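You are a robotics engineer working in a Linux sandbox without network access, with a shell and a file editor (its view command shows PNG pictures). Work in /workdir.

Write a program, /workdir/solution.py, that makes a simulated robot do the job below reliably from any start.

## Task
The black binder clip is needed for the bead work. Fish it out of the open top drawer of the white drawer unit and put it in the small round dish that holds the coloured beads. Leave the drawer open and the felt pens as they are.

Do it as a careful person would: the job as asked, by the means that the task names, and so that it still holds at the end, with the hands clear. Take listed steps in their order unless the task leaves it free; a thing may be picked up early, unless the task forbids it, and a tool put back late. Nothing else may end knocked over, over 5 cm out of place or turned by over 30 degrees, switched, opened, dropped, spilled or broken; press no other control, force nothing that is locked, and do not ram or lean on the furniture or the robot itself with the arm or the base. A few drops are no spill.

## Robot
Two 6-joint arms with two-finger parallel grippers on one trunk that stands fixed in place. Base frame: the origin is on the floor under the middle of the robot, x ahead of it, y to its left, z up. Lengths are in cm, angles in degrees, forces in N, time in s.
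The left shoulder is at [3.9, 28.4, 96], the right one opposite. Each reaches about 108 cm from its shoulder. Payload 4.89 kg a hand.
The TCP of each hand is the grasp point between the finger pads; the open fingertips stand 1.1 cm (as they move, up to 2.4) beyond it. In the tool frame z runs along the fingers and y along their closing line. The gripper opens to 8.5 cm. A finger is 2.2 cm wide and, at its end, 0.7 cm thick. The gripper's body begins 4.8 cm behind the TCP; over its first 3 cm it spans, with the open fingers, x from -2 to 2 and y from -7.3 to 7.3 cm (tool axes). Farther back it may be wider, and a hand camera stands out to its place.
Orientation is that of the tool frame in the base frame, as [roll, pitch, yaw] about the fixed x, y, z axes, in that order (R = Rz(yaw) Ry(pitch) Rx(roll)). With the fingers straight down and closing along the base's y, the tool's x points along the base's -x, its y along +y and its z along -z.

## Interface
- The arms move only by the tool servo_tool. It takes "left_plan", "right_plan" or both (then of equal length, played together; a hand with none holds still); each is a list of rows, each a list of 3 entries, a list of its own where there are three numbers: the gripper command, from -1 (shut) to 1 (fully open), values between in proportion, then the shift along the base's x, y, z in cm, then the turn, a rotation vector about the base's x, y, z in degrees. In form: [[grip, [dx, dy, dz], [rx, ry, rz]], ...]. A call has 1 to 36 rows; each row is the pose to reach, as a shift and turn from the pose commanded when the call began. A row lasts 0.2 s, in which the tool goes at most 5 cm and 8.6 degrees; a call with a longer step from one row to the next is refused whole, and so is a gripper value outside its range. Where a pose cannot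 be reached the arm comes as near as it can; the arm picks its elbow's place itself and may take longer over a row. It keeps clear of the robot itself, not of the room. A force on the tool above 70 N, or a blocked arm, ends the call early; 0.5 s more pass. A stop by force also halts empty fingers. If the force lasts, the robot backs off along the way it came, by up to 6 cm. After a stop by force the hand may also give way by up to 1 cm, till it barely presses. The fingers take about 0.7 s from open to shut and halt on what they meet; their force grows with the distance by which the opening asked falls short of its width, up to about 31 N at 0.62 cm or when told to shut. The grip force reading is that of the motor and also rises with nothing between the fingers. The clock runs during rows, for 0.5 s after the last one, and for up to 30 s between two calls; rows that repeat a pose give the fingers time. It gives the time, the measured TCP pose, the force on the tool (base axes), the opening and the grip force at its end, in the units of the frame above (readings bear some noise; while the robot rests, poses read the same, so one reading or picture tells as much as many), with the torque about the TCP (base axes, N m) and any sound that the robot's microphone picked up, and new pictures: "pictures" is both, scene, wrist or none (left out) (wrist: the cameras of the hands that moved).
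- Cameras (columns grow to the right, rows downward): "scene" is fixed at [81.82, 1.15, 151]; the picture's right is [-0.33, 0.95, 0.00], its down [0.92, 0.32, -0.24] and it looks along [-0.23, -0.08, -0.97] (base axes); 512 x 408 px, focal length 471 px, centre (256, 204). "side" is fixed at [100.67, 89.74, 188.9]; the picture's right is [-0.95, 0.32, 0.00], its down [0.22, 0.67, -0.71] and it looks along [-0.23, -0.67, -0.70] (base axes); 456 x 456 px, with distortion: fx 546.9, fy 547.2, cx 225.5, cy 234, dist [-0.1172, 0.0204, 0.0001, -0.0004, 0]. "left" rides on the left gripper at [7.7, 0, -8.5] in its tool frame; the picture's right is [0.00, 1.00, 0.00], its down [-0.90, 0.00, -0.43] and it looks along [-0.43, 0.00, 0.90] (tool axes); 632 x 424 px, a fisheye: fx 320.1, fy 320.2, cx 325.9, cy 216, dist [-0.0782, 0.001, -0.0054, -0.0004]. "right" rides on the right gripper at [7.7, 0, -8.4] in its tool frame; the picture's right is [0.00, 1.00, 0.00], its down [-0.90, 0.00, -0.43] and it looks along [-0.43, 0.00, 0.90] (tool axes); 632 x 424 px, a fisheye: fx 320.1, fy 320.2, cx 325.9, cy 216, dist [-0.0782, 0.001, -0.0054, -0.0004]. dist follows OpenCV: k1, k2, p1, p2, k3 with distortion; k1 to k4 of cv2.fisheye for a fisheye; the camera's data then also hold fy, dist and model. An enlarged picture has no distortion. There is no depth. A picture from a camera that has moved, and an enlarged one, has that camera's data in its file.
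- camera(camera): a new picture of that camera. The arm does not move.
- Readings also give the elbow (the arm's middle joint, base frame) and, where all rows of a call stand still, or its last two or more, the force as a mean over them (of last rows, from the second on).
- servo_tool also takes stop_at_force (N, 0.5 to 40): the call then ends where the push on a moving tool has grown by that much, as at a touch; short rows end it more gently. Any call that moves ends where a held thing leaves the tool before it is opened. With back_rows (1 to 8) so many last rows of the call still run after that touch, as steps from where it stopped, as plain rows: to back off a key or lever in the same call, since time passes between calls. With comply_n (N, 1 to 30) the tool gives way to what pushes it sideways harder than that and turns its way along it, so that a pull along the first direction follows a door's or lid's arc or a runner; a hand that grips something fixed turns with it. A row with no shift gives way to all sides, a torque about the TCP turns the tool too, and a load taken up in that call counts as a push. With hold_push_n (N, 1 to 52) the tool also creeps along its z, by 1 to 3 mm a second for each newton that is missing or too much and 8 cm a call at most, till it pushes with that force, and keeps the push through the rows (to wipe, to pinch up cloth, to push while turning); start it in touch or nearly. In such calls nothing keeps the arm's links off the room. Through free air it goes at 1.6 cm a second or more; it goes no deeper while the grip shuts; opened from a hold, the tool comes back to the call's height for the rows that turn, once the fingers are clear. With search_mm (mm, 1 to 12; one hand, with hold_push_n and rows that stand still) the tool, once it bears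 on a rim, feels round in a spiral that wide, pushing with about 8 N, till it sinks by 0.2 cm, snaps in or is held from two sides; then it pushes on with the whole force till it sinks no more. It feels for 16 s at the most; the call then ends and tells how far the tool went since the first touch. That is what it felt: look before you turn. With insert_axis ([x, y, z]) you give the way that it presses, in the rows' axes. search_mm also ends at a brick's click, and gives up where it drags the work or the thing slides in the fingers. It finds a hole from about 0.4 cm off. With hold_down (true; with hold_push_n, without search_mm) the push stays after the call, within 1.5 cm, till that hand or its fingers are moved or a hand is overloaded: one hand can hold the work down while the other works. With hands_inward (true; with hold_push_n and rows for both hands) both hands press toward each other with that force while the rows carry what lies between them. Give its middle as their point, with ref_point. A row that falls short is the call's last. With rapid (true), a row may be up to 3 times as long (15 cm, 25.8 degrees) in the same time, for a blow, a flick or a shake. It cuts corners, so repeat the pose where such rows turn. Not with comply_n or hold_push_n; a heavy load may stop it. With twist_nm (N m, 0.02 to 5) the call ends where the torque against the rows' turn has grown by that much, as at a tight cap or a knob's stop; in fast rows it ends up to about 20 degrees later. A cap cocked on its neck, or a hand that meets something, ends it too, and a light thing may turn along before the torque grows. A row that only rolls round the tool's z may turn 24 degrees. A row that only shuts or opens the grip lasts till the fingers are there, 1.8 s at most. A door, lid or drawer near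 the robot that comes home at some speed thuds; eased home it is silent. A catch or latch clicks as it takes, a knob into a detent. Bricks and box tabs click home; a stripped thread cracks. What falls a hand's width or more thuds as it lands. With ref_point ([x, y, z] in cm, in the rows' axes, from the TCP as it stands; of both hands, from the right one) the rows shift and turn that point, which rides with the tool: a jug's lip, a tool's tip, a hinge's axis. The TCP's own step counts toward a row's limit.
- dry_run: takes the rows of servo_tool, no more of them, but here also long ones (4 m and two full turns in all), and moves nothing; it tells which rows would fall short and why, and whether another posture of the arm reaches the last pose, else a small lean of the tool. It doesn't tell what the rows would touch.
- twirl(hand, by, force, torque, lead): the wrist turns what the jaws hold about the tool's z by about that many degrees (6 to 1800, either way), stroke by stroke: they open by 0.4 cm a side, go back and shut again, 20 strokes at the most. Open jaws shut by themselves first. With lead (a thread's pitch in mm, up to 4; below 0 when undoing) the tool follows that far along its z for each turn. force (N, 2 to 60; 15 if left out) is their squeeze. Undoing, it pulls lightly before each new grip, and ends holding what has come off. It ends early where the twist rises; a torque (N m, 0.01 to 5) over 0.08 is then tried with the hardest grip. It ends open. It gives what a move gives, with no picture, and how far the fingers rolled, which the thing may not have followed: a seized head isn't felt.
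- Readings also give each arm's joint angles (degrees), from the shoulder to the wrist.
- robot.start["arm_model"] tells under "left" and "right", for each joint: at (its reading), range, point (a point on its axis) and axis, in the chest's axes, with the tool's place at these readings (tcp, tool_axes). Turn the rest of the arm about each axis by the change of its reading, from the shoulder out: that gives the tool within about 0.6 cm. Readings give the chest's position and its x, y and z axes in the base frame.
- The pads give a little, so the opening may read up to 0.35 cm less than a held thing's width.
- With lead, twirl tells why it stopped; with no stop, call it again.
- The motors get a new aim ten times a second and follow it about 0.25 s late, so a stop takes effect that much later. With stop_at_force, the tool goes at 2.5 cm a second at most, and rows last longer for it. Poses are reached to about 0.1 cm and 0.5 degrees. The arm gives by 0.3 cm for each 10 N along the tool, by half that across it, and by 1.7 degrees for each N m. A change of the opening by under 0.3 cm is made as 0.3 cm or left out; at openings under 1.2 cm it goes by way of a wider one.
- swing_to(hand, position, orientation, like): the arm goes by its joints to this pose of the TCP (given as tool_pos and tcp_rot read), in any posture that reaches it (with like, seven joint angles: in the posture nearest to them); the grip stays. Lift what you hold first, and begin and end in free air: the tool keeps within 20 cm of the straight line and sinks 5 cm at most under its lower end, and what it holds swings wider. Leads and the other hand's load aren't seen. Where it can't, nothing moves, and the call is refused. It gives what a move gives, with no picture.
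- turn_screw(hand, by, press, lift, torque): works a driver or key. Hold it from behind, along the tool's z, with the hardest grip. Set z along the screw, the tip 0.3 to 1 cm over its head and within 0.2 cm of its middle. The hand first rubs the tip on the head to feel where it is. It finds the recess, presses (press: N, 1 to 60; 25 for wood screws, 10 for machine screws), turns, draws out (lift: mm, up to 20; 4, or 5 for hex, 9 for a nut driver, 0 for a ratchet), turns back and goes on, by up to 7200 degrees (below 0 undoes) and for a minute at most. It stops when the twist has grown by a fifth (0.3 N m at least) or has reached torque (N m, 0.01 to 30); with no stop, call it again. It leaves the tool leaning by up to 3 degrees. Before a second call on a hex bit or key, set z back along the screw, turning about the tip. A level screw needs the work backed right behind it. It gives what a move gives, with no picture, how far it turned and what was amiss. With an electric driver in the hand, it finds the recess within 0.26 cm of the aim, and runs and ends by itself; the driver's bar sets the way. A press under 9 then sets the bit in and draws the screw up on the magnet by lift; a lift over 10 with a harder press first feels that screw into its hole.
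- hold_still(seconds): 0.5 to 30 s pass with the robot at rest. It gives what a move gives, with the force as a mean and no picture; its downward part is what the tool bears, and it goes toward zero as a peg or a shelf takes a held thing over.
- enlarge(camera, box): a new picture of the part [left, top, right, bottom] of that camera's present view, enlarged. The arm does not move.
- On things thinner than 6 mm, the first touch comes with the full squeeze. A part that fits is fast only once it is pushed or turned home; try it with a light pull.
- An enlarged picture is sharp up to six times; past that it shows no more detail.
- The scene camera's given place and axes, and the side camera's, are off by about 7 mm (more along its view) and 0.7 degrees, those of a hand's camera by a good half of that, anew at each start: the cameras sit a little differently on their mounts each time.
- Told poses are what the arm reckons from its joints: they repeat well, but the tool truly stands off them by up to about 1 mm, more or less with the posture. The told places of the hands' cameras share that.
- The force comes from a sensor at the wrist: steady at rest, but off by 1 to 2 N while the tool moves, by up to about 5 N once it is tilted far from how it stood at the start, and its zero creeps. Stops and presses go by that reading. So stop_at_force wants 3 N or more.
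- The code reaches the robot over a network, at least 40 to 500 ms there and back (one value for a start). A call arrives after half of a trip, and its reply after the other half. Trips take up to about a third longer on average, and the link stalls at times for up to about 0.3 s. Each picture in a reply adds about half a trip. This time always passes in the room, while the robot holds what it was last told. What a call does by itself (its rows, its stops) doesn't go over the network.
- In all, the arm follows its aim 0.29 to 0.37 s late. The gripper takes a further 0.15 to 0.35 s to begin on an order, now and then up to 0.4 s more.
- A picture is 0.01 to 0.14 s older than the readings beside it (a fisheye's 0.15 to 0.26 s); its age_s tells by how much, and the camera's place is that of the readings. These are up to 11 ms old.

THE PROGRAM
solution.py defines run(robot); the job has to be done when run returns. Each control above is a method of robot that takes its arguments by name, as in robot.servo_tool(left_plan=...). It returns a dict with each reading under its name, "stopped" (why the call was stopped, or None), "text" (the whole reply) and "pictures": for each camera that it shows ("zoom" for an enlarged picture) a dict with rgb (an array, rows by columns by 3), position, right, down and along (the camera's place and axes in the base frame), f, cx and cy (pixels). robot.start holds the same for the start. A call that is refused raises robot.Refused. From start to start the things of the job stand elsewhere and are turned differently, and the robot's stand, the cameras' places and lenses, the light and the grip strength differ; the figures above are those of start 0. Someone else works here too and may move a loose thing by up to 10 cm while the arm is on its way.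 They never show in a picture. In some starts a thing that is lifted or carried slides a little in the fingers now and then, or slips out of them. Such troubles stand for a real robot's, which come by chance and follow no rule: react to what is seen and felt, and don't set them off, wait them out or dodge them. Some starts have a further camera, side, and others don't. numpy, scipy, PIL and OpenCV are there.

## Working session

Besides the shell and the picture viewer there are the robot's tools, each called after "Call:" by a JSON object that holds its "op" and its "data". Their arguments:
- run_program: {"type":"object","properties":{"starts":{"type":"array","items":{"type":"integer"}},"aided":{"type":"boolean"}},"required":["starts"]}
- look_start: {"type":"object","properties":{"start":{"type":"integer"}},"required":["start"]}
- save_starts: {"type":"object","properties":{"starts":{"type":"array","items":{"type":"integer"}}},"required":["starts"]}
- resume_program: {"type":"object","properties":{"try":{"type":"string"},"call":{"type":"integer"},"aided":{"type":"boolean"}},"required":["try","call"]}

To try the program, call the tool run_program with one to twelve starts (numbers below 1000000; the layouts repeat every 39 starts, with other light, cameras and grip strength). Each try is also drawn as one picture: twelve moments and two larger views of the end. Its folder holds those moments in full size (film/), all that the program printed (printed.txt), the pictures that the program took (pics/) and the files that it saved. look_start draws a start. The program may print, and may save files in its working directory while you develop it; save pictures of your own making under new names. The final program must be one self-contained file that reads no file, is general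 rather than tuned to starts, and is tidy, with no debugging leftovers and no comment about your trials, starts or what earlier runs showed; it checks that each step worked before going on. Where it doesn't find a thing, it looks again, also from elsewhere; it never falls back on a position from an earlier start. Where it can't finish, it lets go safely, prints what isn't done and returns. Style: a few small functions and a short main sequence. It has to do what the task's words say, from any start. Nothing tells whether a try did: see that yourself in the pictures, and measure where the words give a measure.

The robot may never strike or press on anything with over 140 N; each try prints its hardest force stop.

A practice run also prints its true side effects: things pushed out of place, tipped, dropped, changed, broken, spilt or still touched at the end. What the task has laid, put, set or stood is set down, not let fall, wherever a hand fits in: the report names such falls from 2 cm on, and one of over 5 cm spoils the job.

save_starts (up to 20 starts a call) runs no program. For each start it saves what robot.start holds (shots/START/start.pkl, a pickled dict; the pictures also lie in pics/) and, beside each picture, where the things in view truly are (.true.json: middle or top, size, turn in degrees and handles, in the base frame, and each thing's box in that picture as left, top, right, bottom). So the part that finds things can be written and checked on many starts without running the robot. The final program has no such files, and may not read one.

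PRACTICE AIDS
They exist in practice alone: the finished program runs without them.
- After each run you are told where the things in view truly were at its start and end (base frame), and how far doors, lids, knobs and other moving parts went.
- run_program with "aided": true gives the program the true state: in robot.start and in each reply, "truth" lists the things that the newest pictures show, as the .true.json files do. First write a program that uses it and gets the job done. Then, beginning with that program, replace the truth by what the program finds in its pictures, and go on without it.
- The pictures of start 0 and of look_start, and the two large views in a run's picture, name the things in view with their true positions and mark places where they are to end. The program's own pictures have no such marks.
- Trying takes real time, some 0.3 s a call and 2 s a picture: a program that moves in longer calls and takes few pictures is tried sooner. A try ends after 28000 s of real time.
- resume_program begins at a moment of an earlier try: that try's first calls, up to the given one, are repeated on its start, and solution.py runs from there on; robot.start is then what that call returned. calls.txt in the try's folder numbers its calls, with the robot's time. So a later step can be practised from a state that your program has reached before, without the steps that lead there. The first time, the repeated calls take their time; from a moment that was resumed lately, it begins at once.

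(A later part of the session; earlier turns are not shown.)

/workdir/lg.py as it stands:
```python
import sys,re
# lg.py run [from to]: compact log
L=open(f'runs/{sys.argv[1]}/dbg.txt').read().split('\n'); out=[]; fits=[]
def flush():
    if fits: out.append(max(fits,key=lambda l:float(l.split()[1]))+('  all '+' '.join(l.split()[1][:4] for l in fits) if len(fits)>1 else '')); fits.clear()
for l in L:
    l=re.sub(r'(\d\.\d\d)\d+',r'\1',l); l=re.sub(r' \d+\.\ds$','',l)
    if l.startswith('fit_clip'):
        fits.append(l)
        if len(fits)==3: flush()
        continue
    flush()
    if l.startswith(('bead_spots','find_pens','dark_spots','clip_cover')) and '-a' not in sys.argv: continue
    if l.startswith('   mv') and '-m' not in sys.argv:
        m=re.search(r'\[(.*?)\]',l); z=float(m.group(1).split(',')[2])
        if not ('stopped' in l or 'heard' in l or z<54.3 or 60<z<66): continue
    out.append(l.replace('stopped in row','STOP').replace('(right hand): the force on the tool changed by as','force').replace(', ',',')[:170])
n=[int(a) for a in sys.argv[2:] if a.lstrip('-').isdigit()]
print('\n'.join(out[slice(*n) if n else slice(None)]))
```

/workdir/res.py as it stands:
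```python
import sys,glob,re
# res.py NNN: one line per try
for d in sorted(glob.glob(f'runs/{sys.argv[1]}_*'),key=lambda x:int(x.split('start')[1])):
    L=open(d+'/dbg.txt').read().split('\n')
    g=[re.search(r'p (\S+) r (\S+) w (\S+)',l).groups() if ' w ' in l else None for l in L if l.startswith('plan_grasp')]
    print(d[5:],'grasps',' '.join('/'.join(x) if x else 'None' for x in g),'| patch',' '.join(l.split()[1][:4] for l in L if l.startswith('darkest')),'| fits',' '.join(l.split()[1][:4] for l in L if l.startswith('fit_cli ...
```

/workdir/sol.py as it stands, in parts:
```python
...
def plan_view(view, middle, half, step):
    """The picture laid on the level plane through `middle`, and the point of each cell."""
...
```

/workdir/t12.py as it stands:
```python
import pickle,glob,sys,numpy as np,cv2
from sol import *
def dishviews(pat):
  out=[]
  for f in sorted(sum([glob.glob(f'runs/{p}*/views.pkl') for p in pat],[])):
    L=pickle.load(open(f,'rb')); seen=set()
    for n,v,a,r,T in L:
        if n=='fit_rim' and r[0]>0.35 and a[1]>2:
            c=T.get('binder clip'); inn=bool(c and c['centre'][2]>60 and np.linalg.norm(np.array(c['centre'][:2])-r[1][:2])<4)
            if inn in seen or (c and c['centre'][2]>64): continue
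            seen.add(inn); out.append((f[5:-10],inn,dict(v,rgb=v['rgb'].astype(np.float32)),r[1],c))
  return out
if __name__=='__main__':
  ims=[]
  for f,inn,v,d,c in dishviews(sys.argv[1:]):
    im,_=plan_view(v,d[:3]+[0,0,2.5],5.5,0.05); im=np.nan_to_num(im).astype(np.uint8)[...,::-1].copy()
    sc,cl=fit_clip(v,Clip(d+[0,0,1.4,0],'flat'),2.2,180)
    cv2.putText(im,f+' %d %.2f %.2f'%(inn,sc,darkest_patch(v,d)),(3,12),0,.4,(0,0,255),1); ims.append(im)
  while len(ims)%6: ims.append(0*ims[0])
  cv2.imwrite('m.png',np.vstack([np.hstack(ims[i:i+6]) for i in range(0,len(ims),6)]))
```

Call:
{"op": "run_program", "data": {"starts": [0,1,6,8,16,20,23,24,25,33], "aided": true}}

```text
start 0: the program ran to its end; ended at 59 s after 47 calls; force stops 0; side effects: none; picture: runs/016_start0/film.png
truly, at the start (base frame, cm): binder clip middle [65.2, -8.3, 49.9], turned 129.0 degrees; bead dish top [90.9, -9.4, 60.4], turned -84.0 degrees; eraser middle [90.0, 44.0, 75.6], turned -60.0 degrees; purple felt pen middle [63.8, 10.3, 49.5], turned -168.0 degrees; orange felt pen middle [60.8, 10.3, 49.5], turned -168.0 degrees; teal felt pen middle [66.8, 10.3, 49.5], turned -168.0 degrees; pink felt pen middle [57.8, 10.3, 49.5], turned -168.0 degrees; brown felt pen middle [69.8, 10.3, 49.5], turned -168.0 degrees; top drawer unit drawer middle [70.8, 5.0, 50.3], slid to 30.0 (shut 0.0, open 45.5); purple felt pen cap middle [63.9, 5.5, 49.5], turned -170.0 degrees; orange felt pen cap middle [60.9, 5.5, 49.5], turned -170.0 degrees; teal felt pen cap middle [66.9, 5.5, 49.5], turned -170.0 degrees; pink felt pen cap middle [57.9, 5.5, 49.5], turned -170.0 degrees
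truly, at the end (base frame, cm): binder clip middle [90.9, -9.3, 62.3], turned -162.0 degrees; bead dish top [90.9, -9.4, 60.4], turned -84.0 degrees; bead dish middle [90.9, -9.4, 61.6], turned -84.0 degrees; wooden bead middle [89.5, -10.0, 61.0], turned -84.0 degrees; wooden bead middle [89.9, -8.3, 61.0], turned -84.0 degrees; wooden bead middle [91.0, -11.0, 61.0], turned -84.0 degrees; wooden bead middle [91.7, -8.1, 61.0], turned -84.0 degrees; wooden bead middle [92.4, -9.7, 61.0], turned -84.0 degrees; cover of the winter sticker book middle [98.0, 14.0, 61.0], turned to -0.0 degrees (shut 0.0, open 183.0); winter sticker book middle [98.0, 14.0, 60.5], turned -86.0 degrees; top drawer unit drawer middle [70.8, 5.0, 50.3], slid to 30.0 (shut 0.0, open 45.5); brown felt pen cap middle [69.9, 5.5, 49.5], turned -170.0 degrees; teal felt pen cap middle [66.9, 5.5, 49.5], turned -170.0 degrees; brown washi tape middle [124.0, -4.0, 60.7], turned -31.0 degrees; white washi tape middle [122.0, 3.0, 60.7], turned -50.0 degrees; brown felt pen middle [69.8, 10.3, 49.5], turned -168.0 degrees
truly, parts that move: top drawer unit drawer slides from 0 (shut) to 455 (open) mm: 300 at the start, 300 to 300 on the way, 300 at the end; cover of the winter sticker book turns from 0 (shut) to 183 (open) degrees: -0 at the start, -0 to -0 on the way, -0 at the end

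start 1: the program ran to its end; ended at 98 s after 66 calls; force stops 0; side effects: none; picture: runs/016_start1/film.png
truly, at the start (base frame, cm): binder clip middle [76.2, 3.0, 49.9], turned 165.0 degrees; bead dish top [100.5, -12.6, 60.4], turned -3.0 degrees; eraser middle [90.0, 44.0, 75.6], turned -60.0 degrees; orange felt pen middle [60.8, 10.3, 49.5], turned -168.0 degrees; pink felt pen middle [57.8, 10.3, 49.5], turned -168.0 degrees; purple felt pen middle [63.8, 10.3, 49.5], turned -168.0 degrees; teal felt pen middle [66.8, 10.3, 49.5], turned -168.0 degrees; brown felt pen middle [69.8, 10.3, 49.5], turned -168.0 degrees
truly, at the end (base frame, cm): binder clip middle [101.1, -12.8, 61.7], turned 3.0 degrees; bead dish top [100.5, -12.6, 60.4], turned -3.0 degrees; wooden bead middle [99.2, -13.5, 61.0], turned -3.0 degrees; bead dish middle [100.5, -12.6, 61.6], turned -3.0 degrees; wooden bead middle [99.3, -11.6, 61.0], turned -3.0 degrees; wooden bead middle [100.9, -14.1, 61.0], turned -3.0 degrees; wooden bead middle [102.0, -12.7, 61.0], turned -3.0 degrees; cover of the winter sticker book middle [98.0, 14.0, 61.0], turned to -0.0 degrees (shut 0.0, open 183.0); winter sticker book middle [98.0, 14.0, 60.5], turned -86.0 degrees; brown washi tape middle [124.0, -4.0, 60.7], turned -31.0 degrees; white washi tape middle [122.0, 3.0, 60.7], turned -50.0 degrees; orange washi tape middle [124.0, 10.0, 60.7], turned -43.0 degrees; scrap of backing paper middle [76.0, 72.0, 75.1], its own corners [[74.4, 74.5, 75.2], [73.1, 72.7, 75.2], [77.6, 69.5, 75.3], [78.9, 71.3, 75.3]], 100% lying open; scrap of backing paper middle [73.5, 76.5, 75.1], its own corners [[71.5, 78.1, 75.2], [72.4, 74.2, 75.2], [75.5, 74.9, 75.1], [74.7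, 78.8, 75.1]], 100% lying open; top drawer unit drawer middle [70.8, 5.0, 50.3], slid to 30.0 (shut 0.0, open 45.5); purple washi tape middle [122.0, 17.0, 60.7], turned -87.0 degrees
truly, parts that move: top drawer unit drawer slides from 0 (shut) to 455 (open) mm: 300 at the start, 300 to 300 on the way, 300 at the end; cover of the winter sticker book turns from 0 (shut) to 183 (open) degrees: -0 at the start, -0 to -0 on the way, -0 at the end; middle drawer unit drawer slides from 0 (shut) to 455 (open) mm: 0 at the start, 0 to 0 on the way, 0 at the end
Setback: a move ended early (stopped in row 6 (right hand): the held thing left the tool; the commanded pose is now the measured one).

start 6: the program ran to its end; ended at 114 s after 66 calls; force stops 0; side effects: none; picture: runs/016_start6/film.png
truly, at the start (base frame, cm): binder clip middle [64.2, -1.6, 49.9], turned 125.0 degrees; bead dish top [84.5, -3.2, 60.4], turned -95.0 degrees; eraser middle [90.0, 44.0, 75.6], turned -60.0 degrees; wooden bead middle [83.0, -3.6, 61.0], turned -95.0 degrees; wooden bead middle [84.4, -4.8, 61.0], turned -95.0 degrees; teal felt pen middle [66.8, 10.3, 49.5], turned -168.0 degrees; purple felt pen middle [63.8, 10.3, 49.5], turned -168.0 degrees; wooden bead middle [83.7, -1.9, 61.0], turned -95.0 degrees; brown felt pen middle [69.8, 10.3, 49.5], turned -168.0 degrees; bead dish middle [84.5, -3.2, 61.6], turned -95.0 degrees; orange felt pen middle [60.8, 10.3, 49.5], turned -168.0 degrees; pink felt pen middle [57.8, 10.3, 49.5], turned -168.0 degrees; wooden bead middle [85.9, -3.8, 61.0], turned -95.0 degrees; wooden bead middle [85.5, -2.0, 61.0], turned -95.0 degrees; top drawer unit drawer middle [70.8, 5.0, 50.3], slid to 30.0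 (shut 0.0, open 45.5); teal felt pen cap middle [66.9, 5.5, 49.5], turned -170.0 degrees
truly, at the end (base frame, cm): binder clip middle [84.7, -3.3, 62.3], turned 174.0 degrees; bead dish top [84.5, -3.2, 60.4], turned -94.0 degrees; bead dish middle [84.5, -3.2, 61.6], turned -94.0 degrees; wooden bead middle [85.5, -2.0, 61.0], turned -94.0 degrees; wooden bead middle [85.9, -3.8, 61.0], turned -94.0 degrees; wooden bead middle [83.7, -1.9, 61.0], turned -94.0 degrees; wooden bead middle [84.4, -4.8, 61.0], turned -94.0 degrees; wooden bead middle [83.0, -3.6, 61.0], turned -94.0 degrees; cover of the winter sticker book middle [98.0, 14.0, 61.0], turned to -0.0 degrees (shut 0.0, open 183.0); winter sticker book middle [98.0, 14.0, 60.5], turned -86.0 degrees; top drawer unit drawer middle [70.8, 5.0, 50.3], slid to 30.0 (shut 0.0, open 45.5); brown felt pen cap middle [69.9, 5.5, 49.5], turned -170.0 degrees; teal felt pen cap middle [66.9, 5.5, 49.5], turned -170.0 degrees; brown felt pen middle [69.8, 10.3, 49.5], turned -168.0 degrees; purple felt pen cap middle [63.9, 5.5, 49.5], turned -170.0 degrees; teal felt pen middle [66.8, 10.3, 49.5], turned -168.0 degrees
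truly, parts that move: top drawer unit drawer slides from 0 (shut) to 455 (open) mm: 300 at the start, 300 to 300 on the way, 300 at the end; cover of the winter sticker book turns from 0 (shut) to 183 (open) degrees: -0 at the start, -0 to -0 on the way, -0 at the end
Setback: the fingers did not close on the clip as planned.

start 8: the program ran to its end; ended at 414 s after 567 calls; force stops 0; side effects: none; picture: runs/016_start8/film.png
truly, at the start (base frame, cm): binder clip middle [76.1, -3.5, 49.9], turned -22.0 degrees; bead dish top [89.1, -3.7, 60.4], turned -47.0 degrees; eraser middle [90.0, 44.0, 75.6], turned -60.0 degrees; sticky notes middle [101.0, 43.0, 75.5], turned -82.0 degrees; planner cover middle [95.0, 58.4, 76.6], turned to -0.0 degrees (shut 0.0, open 178.0); disc-bound planner middle [95.0, 59.3, 76.0], turned -90.0 degrees; scrap of backing paper middle [76.0, 72.0, 75.1], its own corners [[74.4, 74.5, 75.2], [73.1, 72.7, 75.2], [77.6, 69.5, 75.3], [78.9, 71.3, 75.3]], 100% lying open; cover of the winter sticker book middle [98.0, 14.0, 61.0], turned to -0.0 degrees (shut 0.0, open 183.0); winter sticker book middle [98.0, 14.0, 60.5], turned -86.0 degrees; brown felt pen middle [69.8, 10.3, 49.5], turned -168.0 degrees; teal felt pen middle [66.8, 10.3, 49.5], turned -168.0 degrees; purple felt pen middle [63.8, 10.3, 49.5], turned -168.0 degrees; orange felt pen middle [60.8, 10.3, 49.5], turned -168.0 degrees; wooden bead middle [88.3, -5.1, 61.0], turned -47.0 degrees; pink felt pen middle [57.8, 10.3, 49.5], turned -168.0 degrees; wooden bead middle [87.6, -3.4, 61.0], turned -47.0 degrees
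truly, at the end (base frame, cm): binder clip middle [90.3, -3.8, 62.8], turned -24.0 degrees; bead dish top [89.2, -3.7, 60.4], turned -47.0 degrees; bead dish middle [89.2, -3.7, 61.6], turned -47.0 degrees; wooden bead middle [87.7, -3.4, 61.0], turned -47.0 degrees; wooden bead middle [88.4, -5.0, 61.0], turned -47.0 degrees; wooden bead middle [89.0, -2.1, 61.0], turned -47.0 degrees; wooden bead middle [90.2, -4.8, 61.0], turned -47.0 degrees; wooden bead middle [90.6, -3.0, 61.0], turned -47.0 degrees; cover of the winter sticker book middle [98.0, 14.0, 61.0], turned to -0.0 degrees (shut 0.0, open 183.0); winter sticker book middle [98.0, 14.0, 60.5], turned -86.0 degrees; top drawer unit drawer middle [70.8, 5.0, 50.3], slid to 30.0 (shut 0.0, open 45.5); brown felt pen cap middle [69.9, 5.5, 49.5], turned -170.0 degrees; teal felt pen cap middle [66.9, 5.5, 49.5], turned -170.0 degrees; brown felt pen middle [69.8, 10.3, 49.5], turned -168.0 degrees; purple felt pen cap middle [63.9, 5.5, 49.5], turned -170.0 degrees; teal felt pen middle [66.8, 10.3, 49.5], turned -168.0 degrees
truly, parts that move: planner cover turns from 0 (shut) to 178 (open) degrees: -0 at the start, -0 to -0 on the way, -0 at the end; cover of the winter sticker book turns from 0 (shut) to 183 (open) degrees: -0 at the start, -0 to -0 on the way, -0 at the end; top drawer unit drawer slides from 0 (shut) to 455 (open) mm: 300 at the start, 300 to 300 on the way, 300 at the end; middle drawer unit drawer slides from 0 (shut) to 455 (open) mm: 0 at the start, 0 to 0 on the way, 0 at the end
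Setback: the clip does not show in the dish.
Setback: the clip does not show in the dish.
Setback: the clip does not show in the dish.
Setback: the clip does not show in the dish.
Setback: the clip does not show in the dish.
Setback: the clip does not show in the dish.
Setback: the clip does not show in the dish.
Setback: the clip does not show in the dish.
Setback: the clip does not show in the dish.
Setback: the clip does not show in the dish.
Not done: the clip was not seen to lie in the dish.

start 16: the program ran to its end; ended at 57 s after 45 calls; force stops 0; side effects: none; picture: runs/016_start16/film.png
truly, at the start (base frame, cm): binder clip middle [68.1, -8.5, 49.9], turned -85.0 degrees; bead dish top [90.1, -9.3, 60.4], turned 169.0 degrees; eraser middle [90.0, 44.0, 75.6], turned -60.0 degrees; teal felt pen middle [66.8, 10.3, 49.5], turned -168.0 degrees; purple felt pen middle [63.8, 10.3, 49.5], turned -168.0 degrees; brown felt pen middle [69.8, 10.3, 49.5], turned -168.0 degrees; orange felt pen middle [60.8, 10.3, 49.5], turned -168.0 degrees; pink felt pen middle [57.8, 10.3, 49.5], turned -168.0 degrees; wooden bead middle [89.3, -10.7, 61.0], turned 169.0 degrees; top drawer unit drawer middle [70.8, 5.0, 50.3], slid to 30.0 (shut 0.0, open 45.5); wooden bead middle [88.6, -9.0, 61.0], turned 169.0 degrees
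truly, at the end (base frame, cm): binder clip middle [90.3, -10.1, 62.4], turned -103.0 degrees; bead dish top [90.1, -9.3, 60.4], turned 169.0 degrees; bead dish middle [90.1, -9.3, 61.6], turned 169.0 degrees; wooden bead middle [91.5, -8.7, 61.0], turned 169.0 degrees; wooden bead middle [91.2, -10.4, 61.0], turned 167.0 degrees; wooden bead middle [89.9, -7.8, 61.0], turned 169.0 degrees; wooden bead middle [89.7, -10.2, 61.0], turned 155.0 degrees; wooden bead middle [88.6, -8.9, 61.0], turned 169.0 degrees; cover of the winter sticker book middle [98.0, 14.0, 61.0], turned to -0.0 degrees (shut 0.0, open 183.0); winter sticker book middle [98.0, 14.0, 60.5], turned -86.0 degrees; white washi tape middle [122.0, 3.0, 60.7], turned -50.0 degrees; brown washi tape middle [124.0, -4.0, 60.7], turned -31.0 degrees; top drawer unit drawer middle [70.8, 5.0, 50.3], slid to 30.0 (shut 0.0, open 45.5); brown felt pen cap middle [69.9, 5.5, 49.5], turned -170.0 degrees; teal felt pen cap middle [66.9, 5.5, 49.5], turned -170.0 degrees; orange washi tape middle [124.0, 10.0, 60.7], turned -43.0 degrees
truly, parts that move: top drawer unit drawer slides from 0 (shut) to 455 (open) mm: 300 at the start, 300 to 300 on the way, 300 at the end; cover of the winter sticker book turns from 0 (shut) to 183 (open) degrees: -0 at the start, -0 to -0 on the way, -0 at the end

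start 20: the program ran to its end; ended at 167 s after 109 calls; force stops 0; side effects: none; picture: runs/016_start20/film.png
truly, at the start (base frame, cm): binder clip middle [68.0, -6.0, 49.9], turned 103.0 degrees; bead dish top [81.6, -2.5, 60.4], turned 120.0 degrees; eraser middle [85.0, 44.0, 75.6], turned -60.0 degrees; sticky notes middle [96.0, 43.0, 75.5], turned -82.0 degrees; cover of the winter sticker book middle [93.0, 14.0, 61.0], turned to -0.0 degrees (shut 0.0, open 183.0); winter sticker book middle [93.0, 14.0, 60.5], turned -86.0 degrees; planner cover middle [90.0, 58.4, 76.6], turned to -0.0 degrees (shut 0.0, open 178.0); disc-bound planner middle [90.0, 59.3, 76.0], turned -90.0 degrees; wooden bead middle [80.8, -1.2, 61.0], turned 120.0 degrees; brown felt pen middle [64.8, 10.3, 49.5], turned -168.0 degrees; wooden bead middle [82.6, -1.3, 61.0], turned 120.0 degrees; teal felt pen middle [61.8, 10.3, 49.5], turned -168.0 degrees; wooden bead middle [80.1, -2.8, 61.0], turned 120.0 degrees; bead dish middle [81.6, -2.5, 61.6], turned 120.0 degrees; purple felt pen middle [58.8, 10.3, 49.5], turned -168.0 degrees; wooden bead middle [83.0, -3.1, 61.0], turned 120.0 degrees
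truly, at the end (base frame, cm): binder clip middle [81.7, -3.9, 63.0], turned 122.0 degrees; bead dish top [81.5, -2.7, 60.4], turned 120.0 degrees; wooden bead middle [80.0, -3.0, 61.0], turned 120.0 degrees; wooden bead middle [81.4, -4.2, 61.0], turned 120.0 degrees; bead dish middle [81.5, -2.7, 61.6], turned 120.0 degrees; wooden bead middle [80.8, -1.3, 61.0], turned 120.0 degrees; wooden bead middle [82.9, -3.3, 61.0], turned 120.0 degrees; wooden bead middle [82.6, -1.4, 61.0], turned 120.0 degrees; top drawer unit drawer middle [65.8, 5.0, 50.3], slid to 29.94 (shut 0.0, open 45.5); brown felt pen cap middle [65.0, 5.5, 49.5], turned -170.0 degrees; teal felt pen cap middle [62.0, 5.5, 49.5], turned -170.0 degrees; purple felt pen cap middle [59.0, 5.5, 49.5], turned -170.0 degrees; orange felt pen cap middle [56.0, 5.5, 49.5], turned -170.0 degrees; pink felt pen cap middle [53.0, 5.5, 49.5], turned -170.0 degrees; brown felt pen middle [64.9, 10.3, 49.5], turned -168.0 degrees; teal felt pen middle [61.9, 10.3, 49.5], turned -168.0 degrees
truly, parts that move: cover of the winter sticker book turns from 0 (shut) to 183 (open) degrees: -0 at the start, -0 to -0 on the way, -0 at the end; planner cover turns from 0 (shut) to 178 (open) degrees: -0 at the start, -0 to -0 on the way, -0 at the end; top drawer unit drawer slides from 0 (shut) to 455 (open) mm: 300 at the start, 299.4 to 419.4 on the way, 299.4 at the end; middle drawer unit drawer slides from 0 (shut) to 455 (open) mm: 0 at the start, 0 to 0 on the way, 0 at the end
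Setback: the clip is no longer where it was seen.
Setback: the fingers did not close on the clip as planned.
Setback: a move ended early (out of reach).

start 23: the program ran to its end; ended at 154 s after 87 calls; force stops 0; side effects: none; picture: runs/016_start23/film.png
truly, at the start (base frame, cm): binder clip middle [71.1, 8.7, 49.9], turned 48.0 degrees; bead dish top [80.4, -15.1, 60.4], turned 24.0 degrees; eraser middle [85.0, 39.0, 75.6], turned -60.0 degrees; sticky notes middle [96.0, 38.0, 75.5], turned -82.0 degrees; planner cover middle [90.0, 53.4, 76.6], turned to -0.0 degrees (shut 0.0, open 178.0); disc-bound planner middle [90.0, 54.3, 76.0], turned -90.0 degrees; scrap of backing paper middle [71.0, 67.0, 75.1], its own corners [[69.4, 69.5, 75.2], [68.1, 67.7, 75.2], [72.6, 64.5, 75.3], [73.9, 66.3, 75.3]], 100% lying open; wooden bead middle [79.6, -16.5, 61.0], turned 24.0 degrees; scrap of backing paper middle [68.5, 71.5, 75.1], its own corners [[66.5, 73.1, 75.2], [67.4, 69.2, 75.2], [70.5, 69.9, 75.1], [69.7, 73.8, 75.1]], 100% lying open; wooden bead middle [78.9, -14.8, 61.0], turned 24.0 degrees; cover of the winter sticker book middle [93.0, 9.0, 61.0], turned to -0.0 degrees (shut 0.0, open 183.0); bead dish middle [80.4, -15.1, 61.6], turned 24.0 degrees; winter sticker book middle [93.0, 9.0, 60.5], turned -86.0 degrees; wooden bead middle [81.4, -16.3, 61.0], turned 24.0 degrees; wooden bead middle [80.2, -13.6, 61.0], turned 24.0 degrees; red pen cap middle [106.9, 45.5, 75.9], turned -170.0 degrees
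truly, at the end (base frame, cm): binder clip middle [80.4, -14.8, 62.3], turned 51.0 degrees; bead dish top [80.4, -15.1, 60.4], turned 24.0 degrees; bead dish middle [80.4, -15.1, 61.6], turned 24.0 degrees; wooden bead middle [81.8, -14.5, 61.0], turned 24.0 degrees; wooden bead middle [81.4, -16.3, 61.0], turned 24.0 degrees; wooden bead middle [80.2, -13.6, 61.0], turned 24.0 degrees; wooden bead middle [79.6, -16.5, 61.0], turned 24.0 degrees; wooden bead middle [78.9, -14.8, 61.0], turned 24.0 degrees; cover of the winter sticker book middle [93.0, 9.0, 61.0], turned to -0.0 degrees (shut 0.0, open 183.0); winter sticker book middle [93.0, 9.0, 60.5], turned -86.0 degrees; top drawer unit drawer middle [65.9, 0.0, 50.3], slid to 29.88 (shut 0.0, open 45.5); brown felt pen cap middle [64.9, 0.5, 49.5], turned -1.0 degrees; teal felt pen cap middle [61.9, 0.5, 49.5], turned -1.0 degrees; brown felt pen middle [64.8, 5.3, 49.5], turned -1.0 degrees; purple felt pen cap middle [58.9, 0.5, 49.5], turned -1.0 degrees; white washi tape middle [117.0, -2.0, 60.7], turned -50.0 degrees
truly, parts that move: planner cover turns from 0 (shut) to 178 (open) degrees: -0 at the start, -0 to -0 on the way, -0 at the end; cover of the winter sticker book turns from 0 (shut) to 183 (open) degrees: -0 at the start, -0 to -0 on the way, -0 at the end; top drawer unit drawer slides from 0 (shut) to 455 (open) mm: 300 at the start, 298.8 to 300 on the way, 298.8 at the end
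Setback: the fingers did not close on the clip as planned.
Setback: the fingers did not close on the clip as planned.

start 24: the program ran to its end; ended at 65 s after 52 calls; force stops 0; side effects: none; picture: runs/016_start24/film.png
truly, at the start (base frame, cm): binder clip middle [57.5, -4.6, 49.9], turned -63.0 degrees; bead dish top [87.0, -4.6, 60.4], turned -115.0 degrees; eraser middle [90.0, 44.0, 75.6], turned -60.0 degrees; sticky notes middle [101.0, 43.0, 75.5], turned -82.0 degrees; brown felt pen middle [69.8, 10.3, 49.5], turned -168.0 degrees; teal felt pen middle [66.8, 10.3, 49.5], turned -168.0 degrees; purple felt pen middle [63.8, 10.3, 49.5], turned -168.0 degrees; cover of the winter sticker book middle [98.0, 14.0, 61.0], turned to -0.0 degrees (shut 0.0, open 183.0); orange felt pen middle [60.8, 10.3, 49.5], turned -168.0 degrees; winter sticker book middle [98.0, 14.0, 60.5], turned -86.0 degrees; pink felt pen middle [57.8, 10.3, 49.5], turned -168.0 degrees; top drawer unit drawer middle [70.8, 5.0, 50.3], slid to 30.0 (shut 0.0, open 45.5); wooden bead middle [86.7, -3.1, 61.0], turned -115.0 degrees; wooden bead middle [85.5, -4.4, 61.0], turned -115.0 degrees; planner cover middle [95.0, 58.4, 76.6], turned to -0.0 degrees (shut 0.0, open 178.0); teal felt pen cap middle [66.9, 5.5, 49.5], turned -170.0 degrees
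truly, at the end (base frame, cm): binder clip middle [86.5, -4.4, 62.3], turned 16.0 degrees; bead dish top [87.0, -4.6, 60.4], turned -115.0 degrees; bead dish middle [87.0, -4.6, 61.6], turned -115.0 degrees; wooden bead middle [88.3, -3.9, 61.0], turned -115.0 degrees; wooden bead middle [88.1, -5.7, 61.0], turned -115.0 degrees; wooden bead middle [86.7, -3.1, 61.0], turned -115.0 degrees; wooden bead middle [86.4, -6.0, 61.0], turned -115.0 degrees; wooden bead middle [85.5, -4.4, 61.0], turned -115.0 degrees; cover of the winter sticker book middle [98.0, 14.0, 61.0], turned to -0.0 degrees (shut 0.0, open 183.0); winter sticker book middle [98.0, 14.0, 60.5], turned -86.0 degrees; top drawer unit drawer middle [70.8, 5.0, 50.3], slid to 30.0 (shut 0.0, open 45.5); brown felt pen cap middle [69.9, 5.5, 49.5], turned -170.0 degrees; teal felt pen cap middle [66.9, 5.5, 49.5], turned -170.0 degrees; brown felt pen middle [69.8, 10.3, 49.5], turned -168.0 degrees; white washi tape middle [122.0, 3.0, 60.7], turned -50.0 degrees; purple felt pen cap middle [63.9, 5.5, 49.5], turned -170.0 degrees
truly, parts that move: cover of the winter sticker book turns from 0 (shut) to 183 (open) degrees: -0 at the start, -0 to -0 on the way, -0 at the end; top drawer unit drawer slides from 0 (shut) to 455 (open) mm: 300 at the start, 300 to 300 on the way, 300 at the end; planner cover turns from 0 (shut) to 178 (open) degrees: -0 at the start, -0 to -0 on the way, -0 at the end

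start 25: the program ran to its end; ended at 63 s after 45 calls; force stops 0; side effects: none; picture: runs/016_start25/film.png
truly, at the start (base frame, cm): binder clip middle [64.8, -8.4, 49.9], turned -133.0 degrees; bead dish top [92.6, -3.7, 60.4], turned 134.0 degrees; eraser middle [95.0, 44.0, 75.6], turned -60.0 degrees; wooden bead middle [91.2, -4.4, 61.0], turned 134.0 degrees; wooden bead middle [92.8, -5.3, 61.0], turned 134.0 degrees; bead dish middle [92.6, -3.7, 61.6], turned 134.0 degrees; wooden bead middle [91.5, -2.6, 61.0], turned 134.0 degrees; pink felt pen middle [62.8, 10.3, 49.5], turned -168.0 degrees; orange felt pen middle [65.8, 10.3, 49.5], turned -168.0 degrees
truly, at the end (base frame, cm): binder clip middle [93.2, -3.9, 62.3], turned -56.0 degrees; bead dish top [92.8, -3.7, 60.4], turned 133.0 degrees; bead dish middle [92.8, -3.7, 61.6], turned 133.0 degrees; wooden bead middle [91.6, -4.1, 61.0], turned 141.0 degrees; wooden bead middle [91.8, -2.6, 61.0], turned 133.0 degrees; wooden bead middle [93.0, -5.3, 61.0], turned 133.0 degrees; wooden bead middle [93.6, -2.4, 61.0], turned 133.0 degrees; wooden bead middle [94.3, -4.0, 61.0], turned 133.0 degrees; cover of the winter sticker book middle [103.0, 14.0, 61.0], turned to -0.0 degrees (shut 0.0, open 183.0); winter sticker book middle [103.0, 14.0, 60.5], turned -86.0 degrees; top drawer unit drawer middle [75.8, 5.0, 50.3], slid to 30.0 (shut 0.0, open 45.5); brown felt pen cap middle [74.9, 5.5, 49.5], turned -170.0 degrees; teal felt pen cap middle [71.9, 5.5, 49.5], turned -170.0 degrees; brown felt pen middle [74.8, 10.3, 49.5], turned -168.0 degrees; purple felt pen cap middle [68.9, 5.5, 49.5], turned -170.0 degrees; teal felt pen middle [71.8, 10.3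, 49.5], turned -168.0 degrees
truly, parts that move: top drawer unit drawer slides from 0 (shut) to 455 (open) mm: 300 at the start, 300 to 300 on the way, 300 at the end; cover of the winter sticker book turns from 0 (shut) to 183 (open) degrees: -0 at the start, -0 to -0 on the way, -0 at the end

start 33: the program ran to its end; ended at 63 s after 48 calls; force stops 0; side effects: none; picture: runs/016_start33/film.png
truly, at the start (base frame, cm): binder clip middle [83.7, -1.0, 49.9], turned -43.0 degrees; bead dish top [93.6, -5.1, 60.4], turned -76.0 degrees; eraser middle [95.0, 44.0, 75.6], turned -60.0 degrees
truly, at the end (base frame, cm): binder clip middle [93.5, -5.2, 62.3], turned -36.0 degrees; bead dish top [93.6, -5.1, 60.4], turned -76.0 degrees; bead dish middle [93.6, -5.1, 61.6], turned -76.0 degrees; wooden bead middle [92.3, -6.0, 61.0], turned -76.0 degrees; wooden bead middle [94.0, -6.6, 61.0], turned -76.0 degrees; wooden bead middle [92.4, -4.1, 61.0], turned -76.0 degrees; wooden bead middle [95.1, -5.2, 61.0], turned -76.0 degrees; wooden bead middle [94.2, -3.7, 61.0], turned -76.0 degrees; cover of the winter sticker book middle [103.0, 14.0, 61.0], turned to -0.0 degrees (shut 0.0, open 183.0); winter sticker book middle [103.0, 14.0, 60.5], turned -86.0 degrees; top drawer unit drawer middle [75.8, 5.0, 50.3], slid to 30.0 (shut 0.0, open 45.5); brown felt pen cap middle [74.9, 5.5, 49.5], turned -170.0 degrees; teal felt pen cap middle [71.9, 5.5, 49.5], turned -170.0 degrees; brown felt pen middle [74.8, 10.3, 49.5], turned -168.0 degrees; white washi tape middle [127.0, 3.0, 60.7], turned -50.0 degrees; brown washi tape middle [129.0, -4.0, 60.7], turned -31.0 degrees
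truly, parts that move: top drawer unit drawer slides from 0 (shut) to 455 (open) mm: 300 at the start, 300 to 300 on the way, 300 at the end; cover of the winter sticker book turns from 0 (shut) to 183 (open) degrees: -0 at the start, -0 to -0 on the way, -0 at the end
```

```bash
cd /workdir && rm -f m.png; python3 res.py 016; for s in 20 23; do echo == $s; python3 lg.py 016_start$s 2 60| grep -v "fit_clip 0.[12]" | cut -c1-130; done; python3 - <<'E'
import sys; sys.path.insert(0,'/workdir')
from t12 import *
ims=[]
for f,inn,v,d,c in dishviews(['016']):
    if not inn: continue
    im,_=plan_view(v,d[:3]+[0,0,2.5],5.5,0.05); im=np.nan_to_num(im).astype(np.uint8)[...,::-1].copy()
    cv2.putText(im,f+' tilt %d'%c['tilt'],(3,12),0,.4,(0,0,255),1); ims.append(im)
while len(ims)%5: ims.append(0*ims[0])
cv2.imwrite('m.png',np.vstack([np.hstack(ims[i:i+5]) for i in range(0,len(ims),5)]))
E
```

```text
016_start0 grasps 26/4/3.23 | patch  | fits 0.69 | stops 0 | slide 0
016_start1 grasps 0/0/2.0 0/0/3.2 | patch  | fits 0.75 | stops 0 | slide 0
016_start6 grasps 0/0/1.22 10/0/3.2 | patch  | fits 0.73 | stops 0 | slide 0
016_start8 grasps 0/0/2.0 | patch 0.46 0.47 0.47 0.46 0.47 0.46 0.46 0.46 0.47 0.46 | fits 0.51 0.5 0.50 0.50 0.50 0.50 0.51 0.51 0.50 0.49 | stops 0 | slide 0
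016_start16 grasps 0/0/2.0 | patch  | fits 0.66 | stops 0 | slide 0
016_start20 grasps 0/4/3.2 None 0/0/2.0 0/0/2.0 | patch  | fits 0.56 | stops 1 | slide 2
016_start23 grasps 26/4/3.2 -26/-4/3.2 42/0/3.2 | patch  | fits 0.69 | stops 0 | slide 0
016_start24 grasps 18/0/3.2 | patch  | fits 0.79 | stops 0 | slide 0
016_start25 grasps 0/4/2.0 | patch  | fits 0.72 | stops 0 | slide 0
016_start33 grasps 34/-4/3.23 | patch  | fits 0.69 | stops 0 | slide 0
== 20
fit_rim 0.83 [81.41,-2.61,60.0,0.0]
fit_clip 0.70 flat [69.42, -5.59, 49.0, 103.0] | true [69.68, -5.61, 49.9] 103.0 0  all 0.70 0.37 0.28
plan_grasp [69.1,-5.53,51.67] h 373 p 0 r 4 w 3.2 op 4.5 gap 0.67 c 2.39
fit_clip 0.01 flat [70.52, -7.19, 49.0, 73.0] | true [78.47, -7.58, 49.9] 104.0 0
PRINT Setback: the clip is no longer where it was seen.
fit_rim 0.85 [81.41,-2.61,60.0,0.0]
fit_clip 0.75 flat [78.18, -7.59, 49.0, 103.0] | true [78.47, -7.58, 49.9] 104.0 0  all 0.75 0.37 0.25
plan_grasp None
plan_slide [68.15,-12.2,55.2] [56.15,-12.19,55.2] [0.0,-0.0]
fit_clip 0.82 flat [66.24, -7.64, 49.0, 105.0] | true [66.47, -7.58, 49.9] 104.0 0  all 0.82 0.46 0.34
plan_grasp [65.55,-5.7,51.56] h 105 p 0 r 0 w 2.0 op 3.27 gap 2.58 c 2.75
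fit_clip 0.80 flat [66.49, -7.84, 49.0, 105.0] | true [66.47, -7.58, 49.9] 104.0 0
   mv t 78.5 [65.85,-5.9,52.0] w 3.29 F [0.0,-0.5,2.4] STOP 8 force muc
   mv t 80.8 [66.06,-5.82,52.75] w 0.52 F [1.1,-0.1,14.4] 
   mv t 83.9 [66.13,-5.84,53.04] w 3.29 F [0.1,-0.2,0.5] 
PRINT Setback: the fingers did not close on the clip as planned.
PRINT Setback: a move ended early (out of reach).
fit_rim 0.85 [81.41,-2.61,60.0,0.0]
fit_clip 0.83 flat [66.09, -7.79, 49.0, 105.0] | true [66.37, -7.78, 49.9] 104.0 0  all 0.83 0.46 0.34
plan_grasp [65.4,-5.85,51.56] h 105 p 0 r 0 w 2.0 op 3.27 gap 2.72 c 2.75
fit_clip 0.81 flat [66.34, -7.99, 49.0, 105.0] | true [66.37, -7.78, 49.9] 104.0 0
   mv t 111.5 [65.67,-6.02,51.46] w 3.26 F [-0.3,0.3,0.5] 
   mv t 113.8 [65.67,-6.02,51.47] w 2.29 F [-0.4,0.4,0.9] 
plan_release [81.78,-1.47,65.14] 117.58 [-0.04,-0.13]
fit_rim 0.47 [81.76,-2.81,60.0,0.0]
   mv t 125.1 [82.12,-1.62,65.11] w 2.29 F [0.2,-0.2,0.4] 
fit_rim 0.54 [81.71,-2.76,60.0,0.0]
   mv t 127.7 [82.12,-1.62,65.11] w 3.0 F [-0.1,0.0,0.8] 
fit_rim 0.86 [81.36,-2.81,60.0,0.0]
fit_clip 0.56 flat [83.21, -2.96, 61.4, 124.0] | true [83.16, -2.99, 63.0] 122.0 19
plan_slide [56.2,-12.19,55.2] [68.15,-12.2,55.2] [0.0,-0.0]

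== 23
fit_rim 0.81 [80.34,-15.3,60.0,0.0]
fit_clip 0.86 flat [72.27, 7.51, 49.0, 48.0] | true [72.38, 7.55, 49.9] 48.0 0  all 0.86 0.34 0.46
plan_grasp [70.89,8.52,51.91] h 138 p 26 r 4 w 3.2 op 4.5 gap 1.42 c 1.93
fit_clip 0.88 flat [72.67, 7.51, 49.0, 49.0] | true [72.38, 7.55, 49.9] 48.0 0
   mv t 41.8 [71.26,8.54,51.9] w 4.51 F [-1.2,0.7,1.3] 
   mv t 44.2 [71.27,8.52,51.91] w 0.0 F [-1.0,0.9,1.1] 
   mv t 46.6 [71.27,8.51,51.91] w 4.49 F [-1.1,0.7,0.9] 
PRINT Setback: the fingers did not close on the clip as planned.
fit_rim 0.82 [80.29,-15.25,60.0,0.0]
fit_clip 0.67 flat [72.07, -2.59, 49.0, 49.0] | true [72.12, -2.51, 49.9] 50.0 0  all 0.67 0.36 0.25
plan_grasp [70.97,-1.86,51.91] h 319 p -26 r -4 w 3.2 op 4.5 gap 1.41 c 1.43
fit_clip 0.68 flat [72.12, -2.39, 49.0, 51.0] | true [72.12, -2.51, 49.9] 50.0 0
   mv t 78.4 [71.04,-1.71,51.89] w 4.49 F [-1.4,0.5,1.2] 
   mv t 81.1 [71.06,-1.63,52.3] w 0.0 F [-1.1,0.3,2.5] STOP 4 (right hand): the held thing left the tool; the comma
   mv t 83.5 [71.05,-1.63,52.32] w 4.51 F [-1.1,0.4,0.6] 
PRINT Setback: the fingers did not close on the clip as planned.
fit_rim 0.83 [80.29,-15.25,60.0,0.0]
fit_clip 0.67 flat [73.53, -1.59, 49.0, 48.0] | true [73.56, -1.57, 49.9] 47.0 0  all 0.67 0.37 0.23
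plan_grasp [72.12,-0.32,51.62] h 138 p 42 r 0 w 3.2 op 4.4 gap 1.28 c 2.39
fit_clip 0.82 flat [73.88, -1.64, 49.0, 47.0] | true [73.56, -1.57, 49.9] 47.0 0
   mv t 115.3 [70.96,1.0,53.85] w 4.44 F [-2.0,1.2,1.7] 
   mv t 117.9 [72.49,-0.38,51.61] w 4.44 F [-1.3,0.8,2.1] 
   mv t 120.1 [72.48,-0.38,51.62] w 3.19 F [-1.1,1.0,2.3] 
plan_release [79.95,-15.06,64.29] 139.81 [-31.93,26.97]
fit_rim 0.31 [80.74,-15.15,60.0,0.0]
   mv t 134.9 [80.41,-14.95,64.31] w 3.19 F [-1.3,0.7,2.4] 
fit_rim 0.37 [80.59,-15.2,60.0,0.0]
   mv t 138.2 [80.41,-14.95,64.31] w 3.89 F [-1.2,0.8,1.6] 
fit_rim 0.85 [80.34,-15.3,60.0,0.0]
fit_clip 0.69 flat [81.74, -15.9, 61.4, 52.0] | true [81.74, -15.88, 62.3] 51.0 5
```

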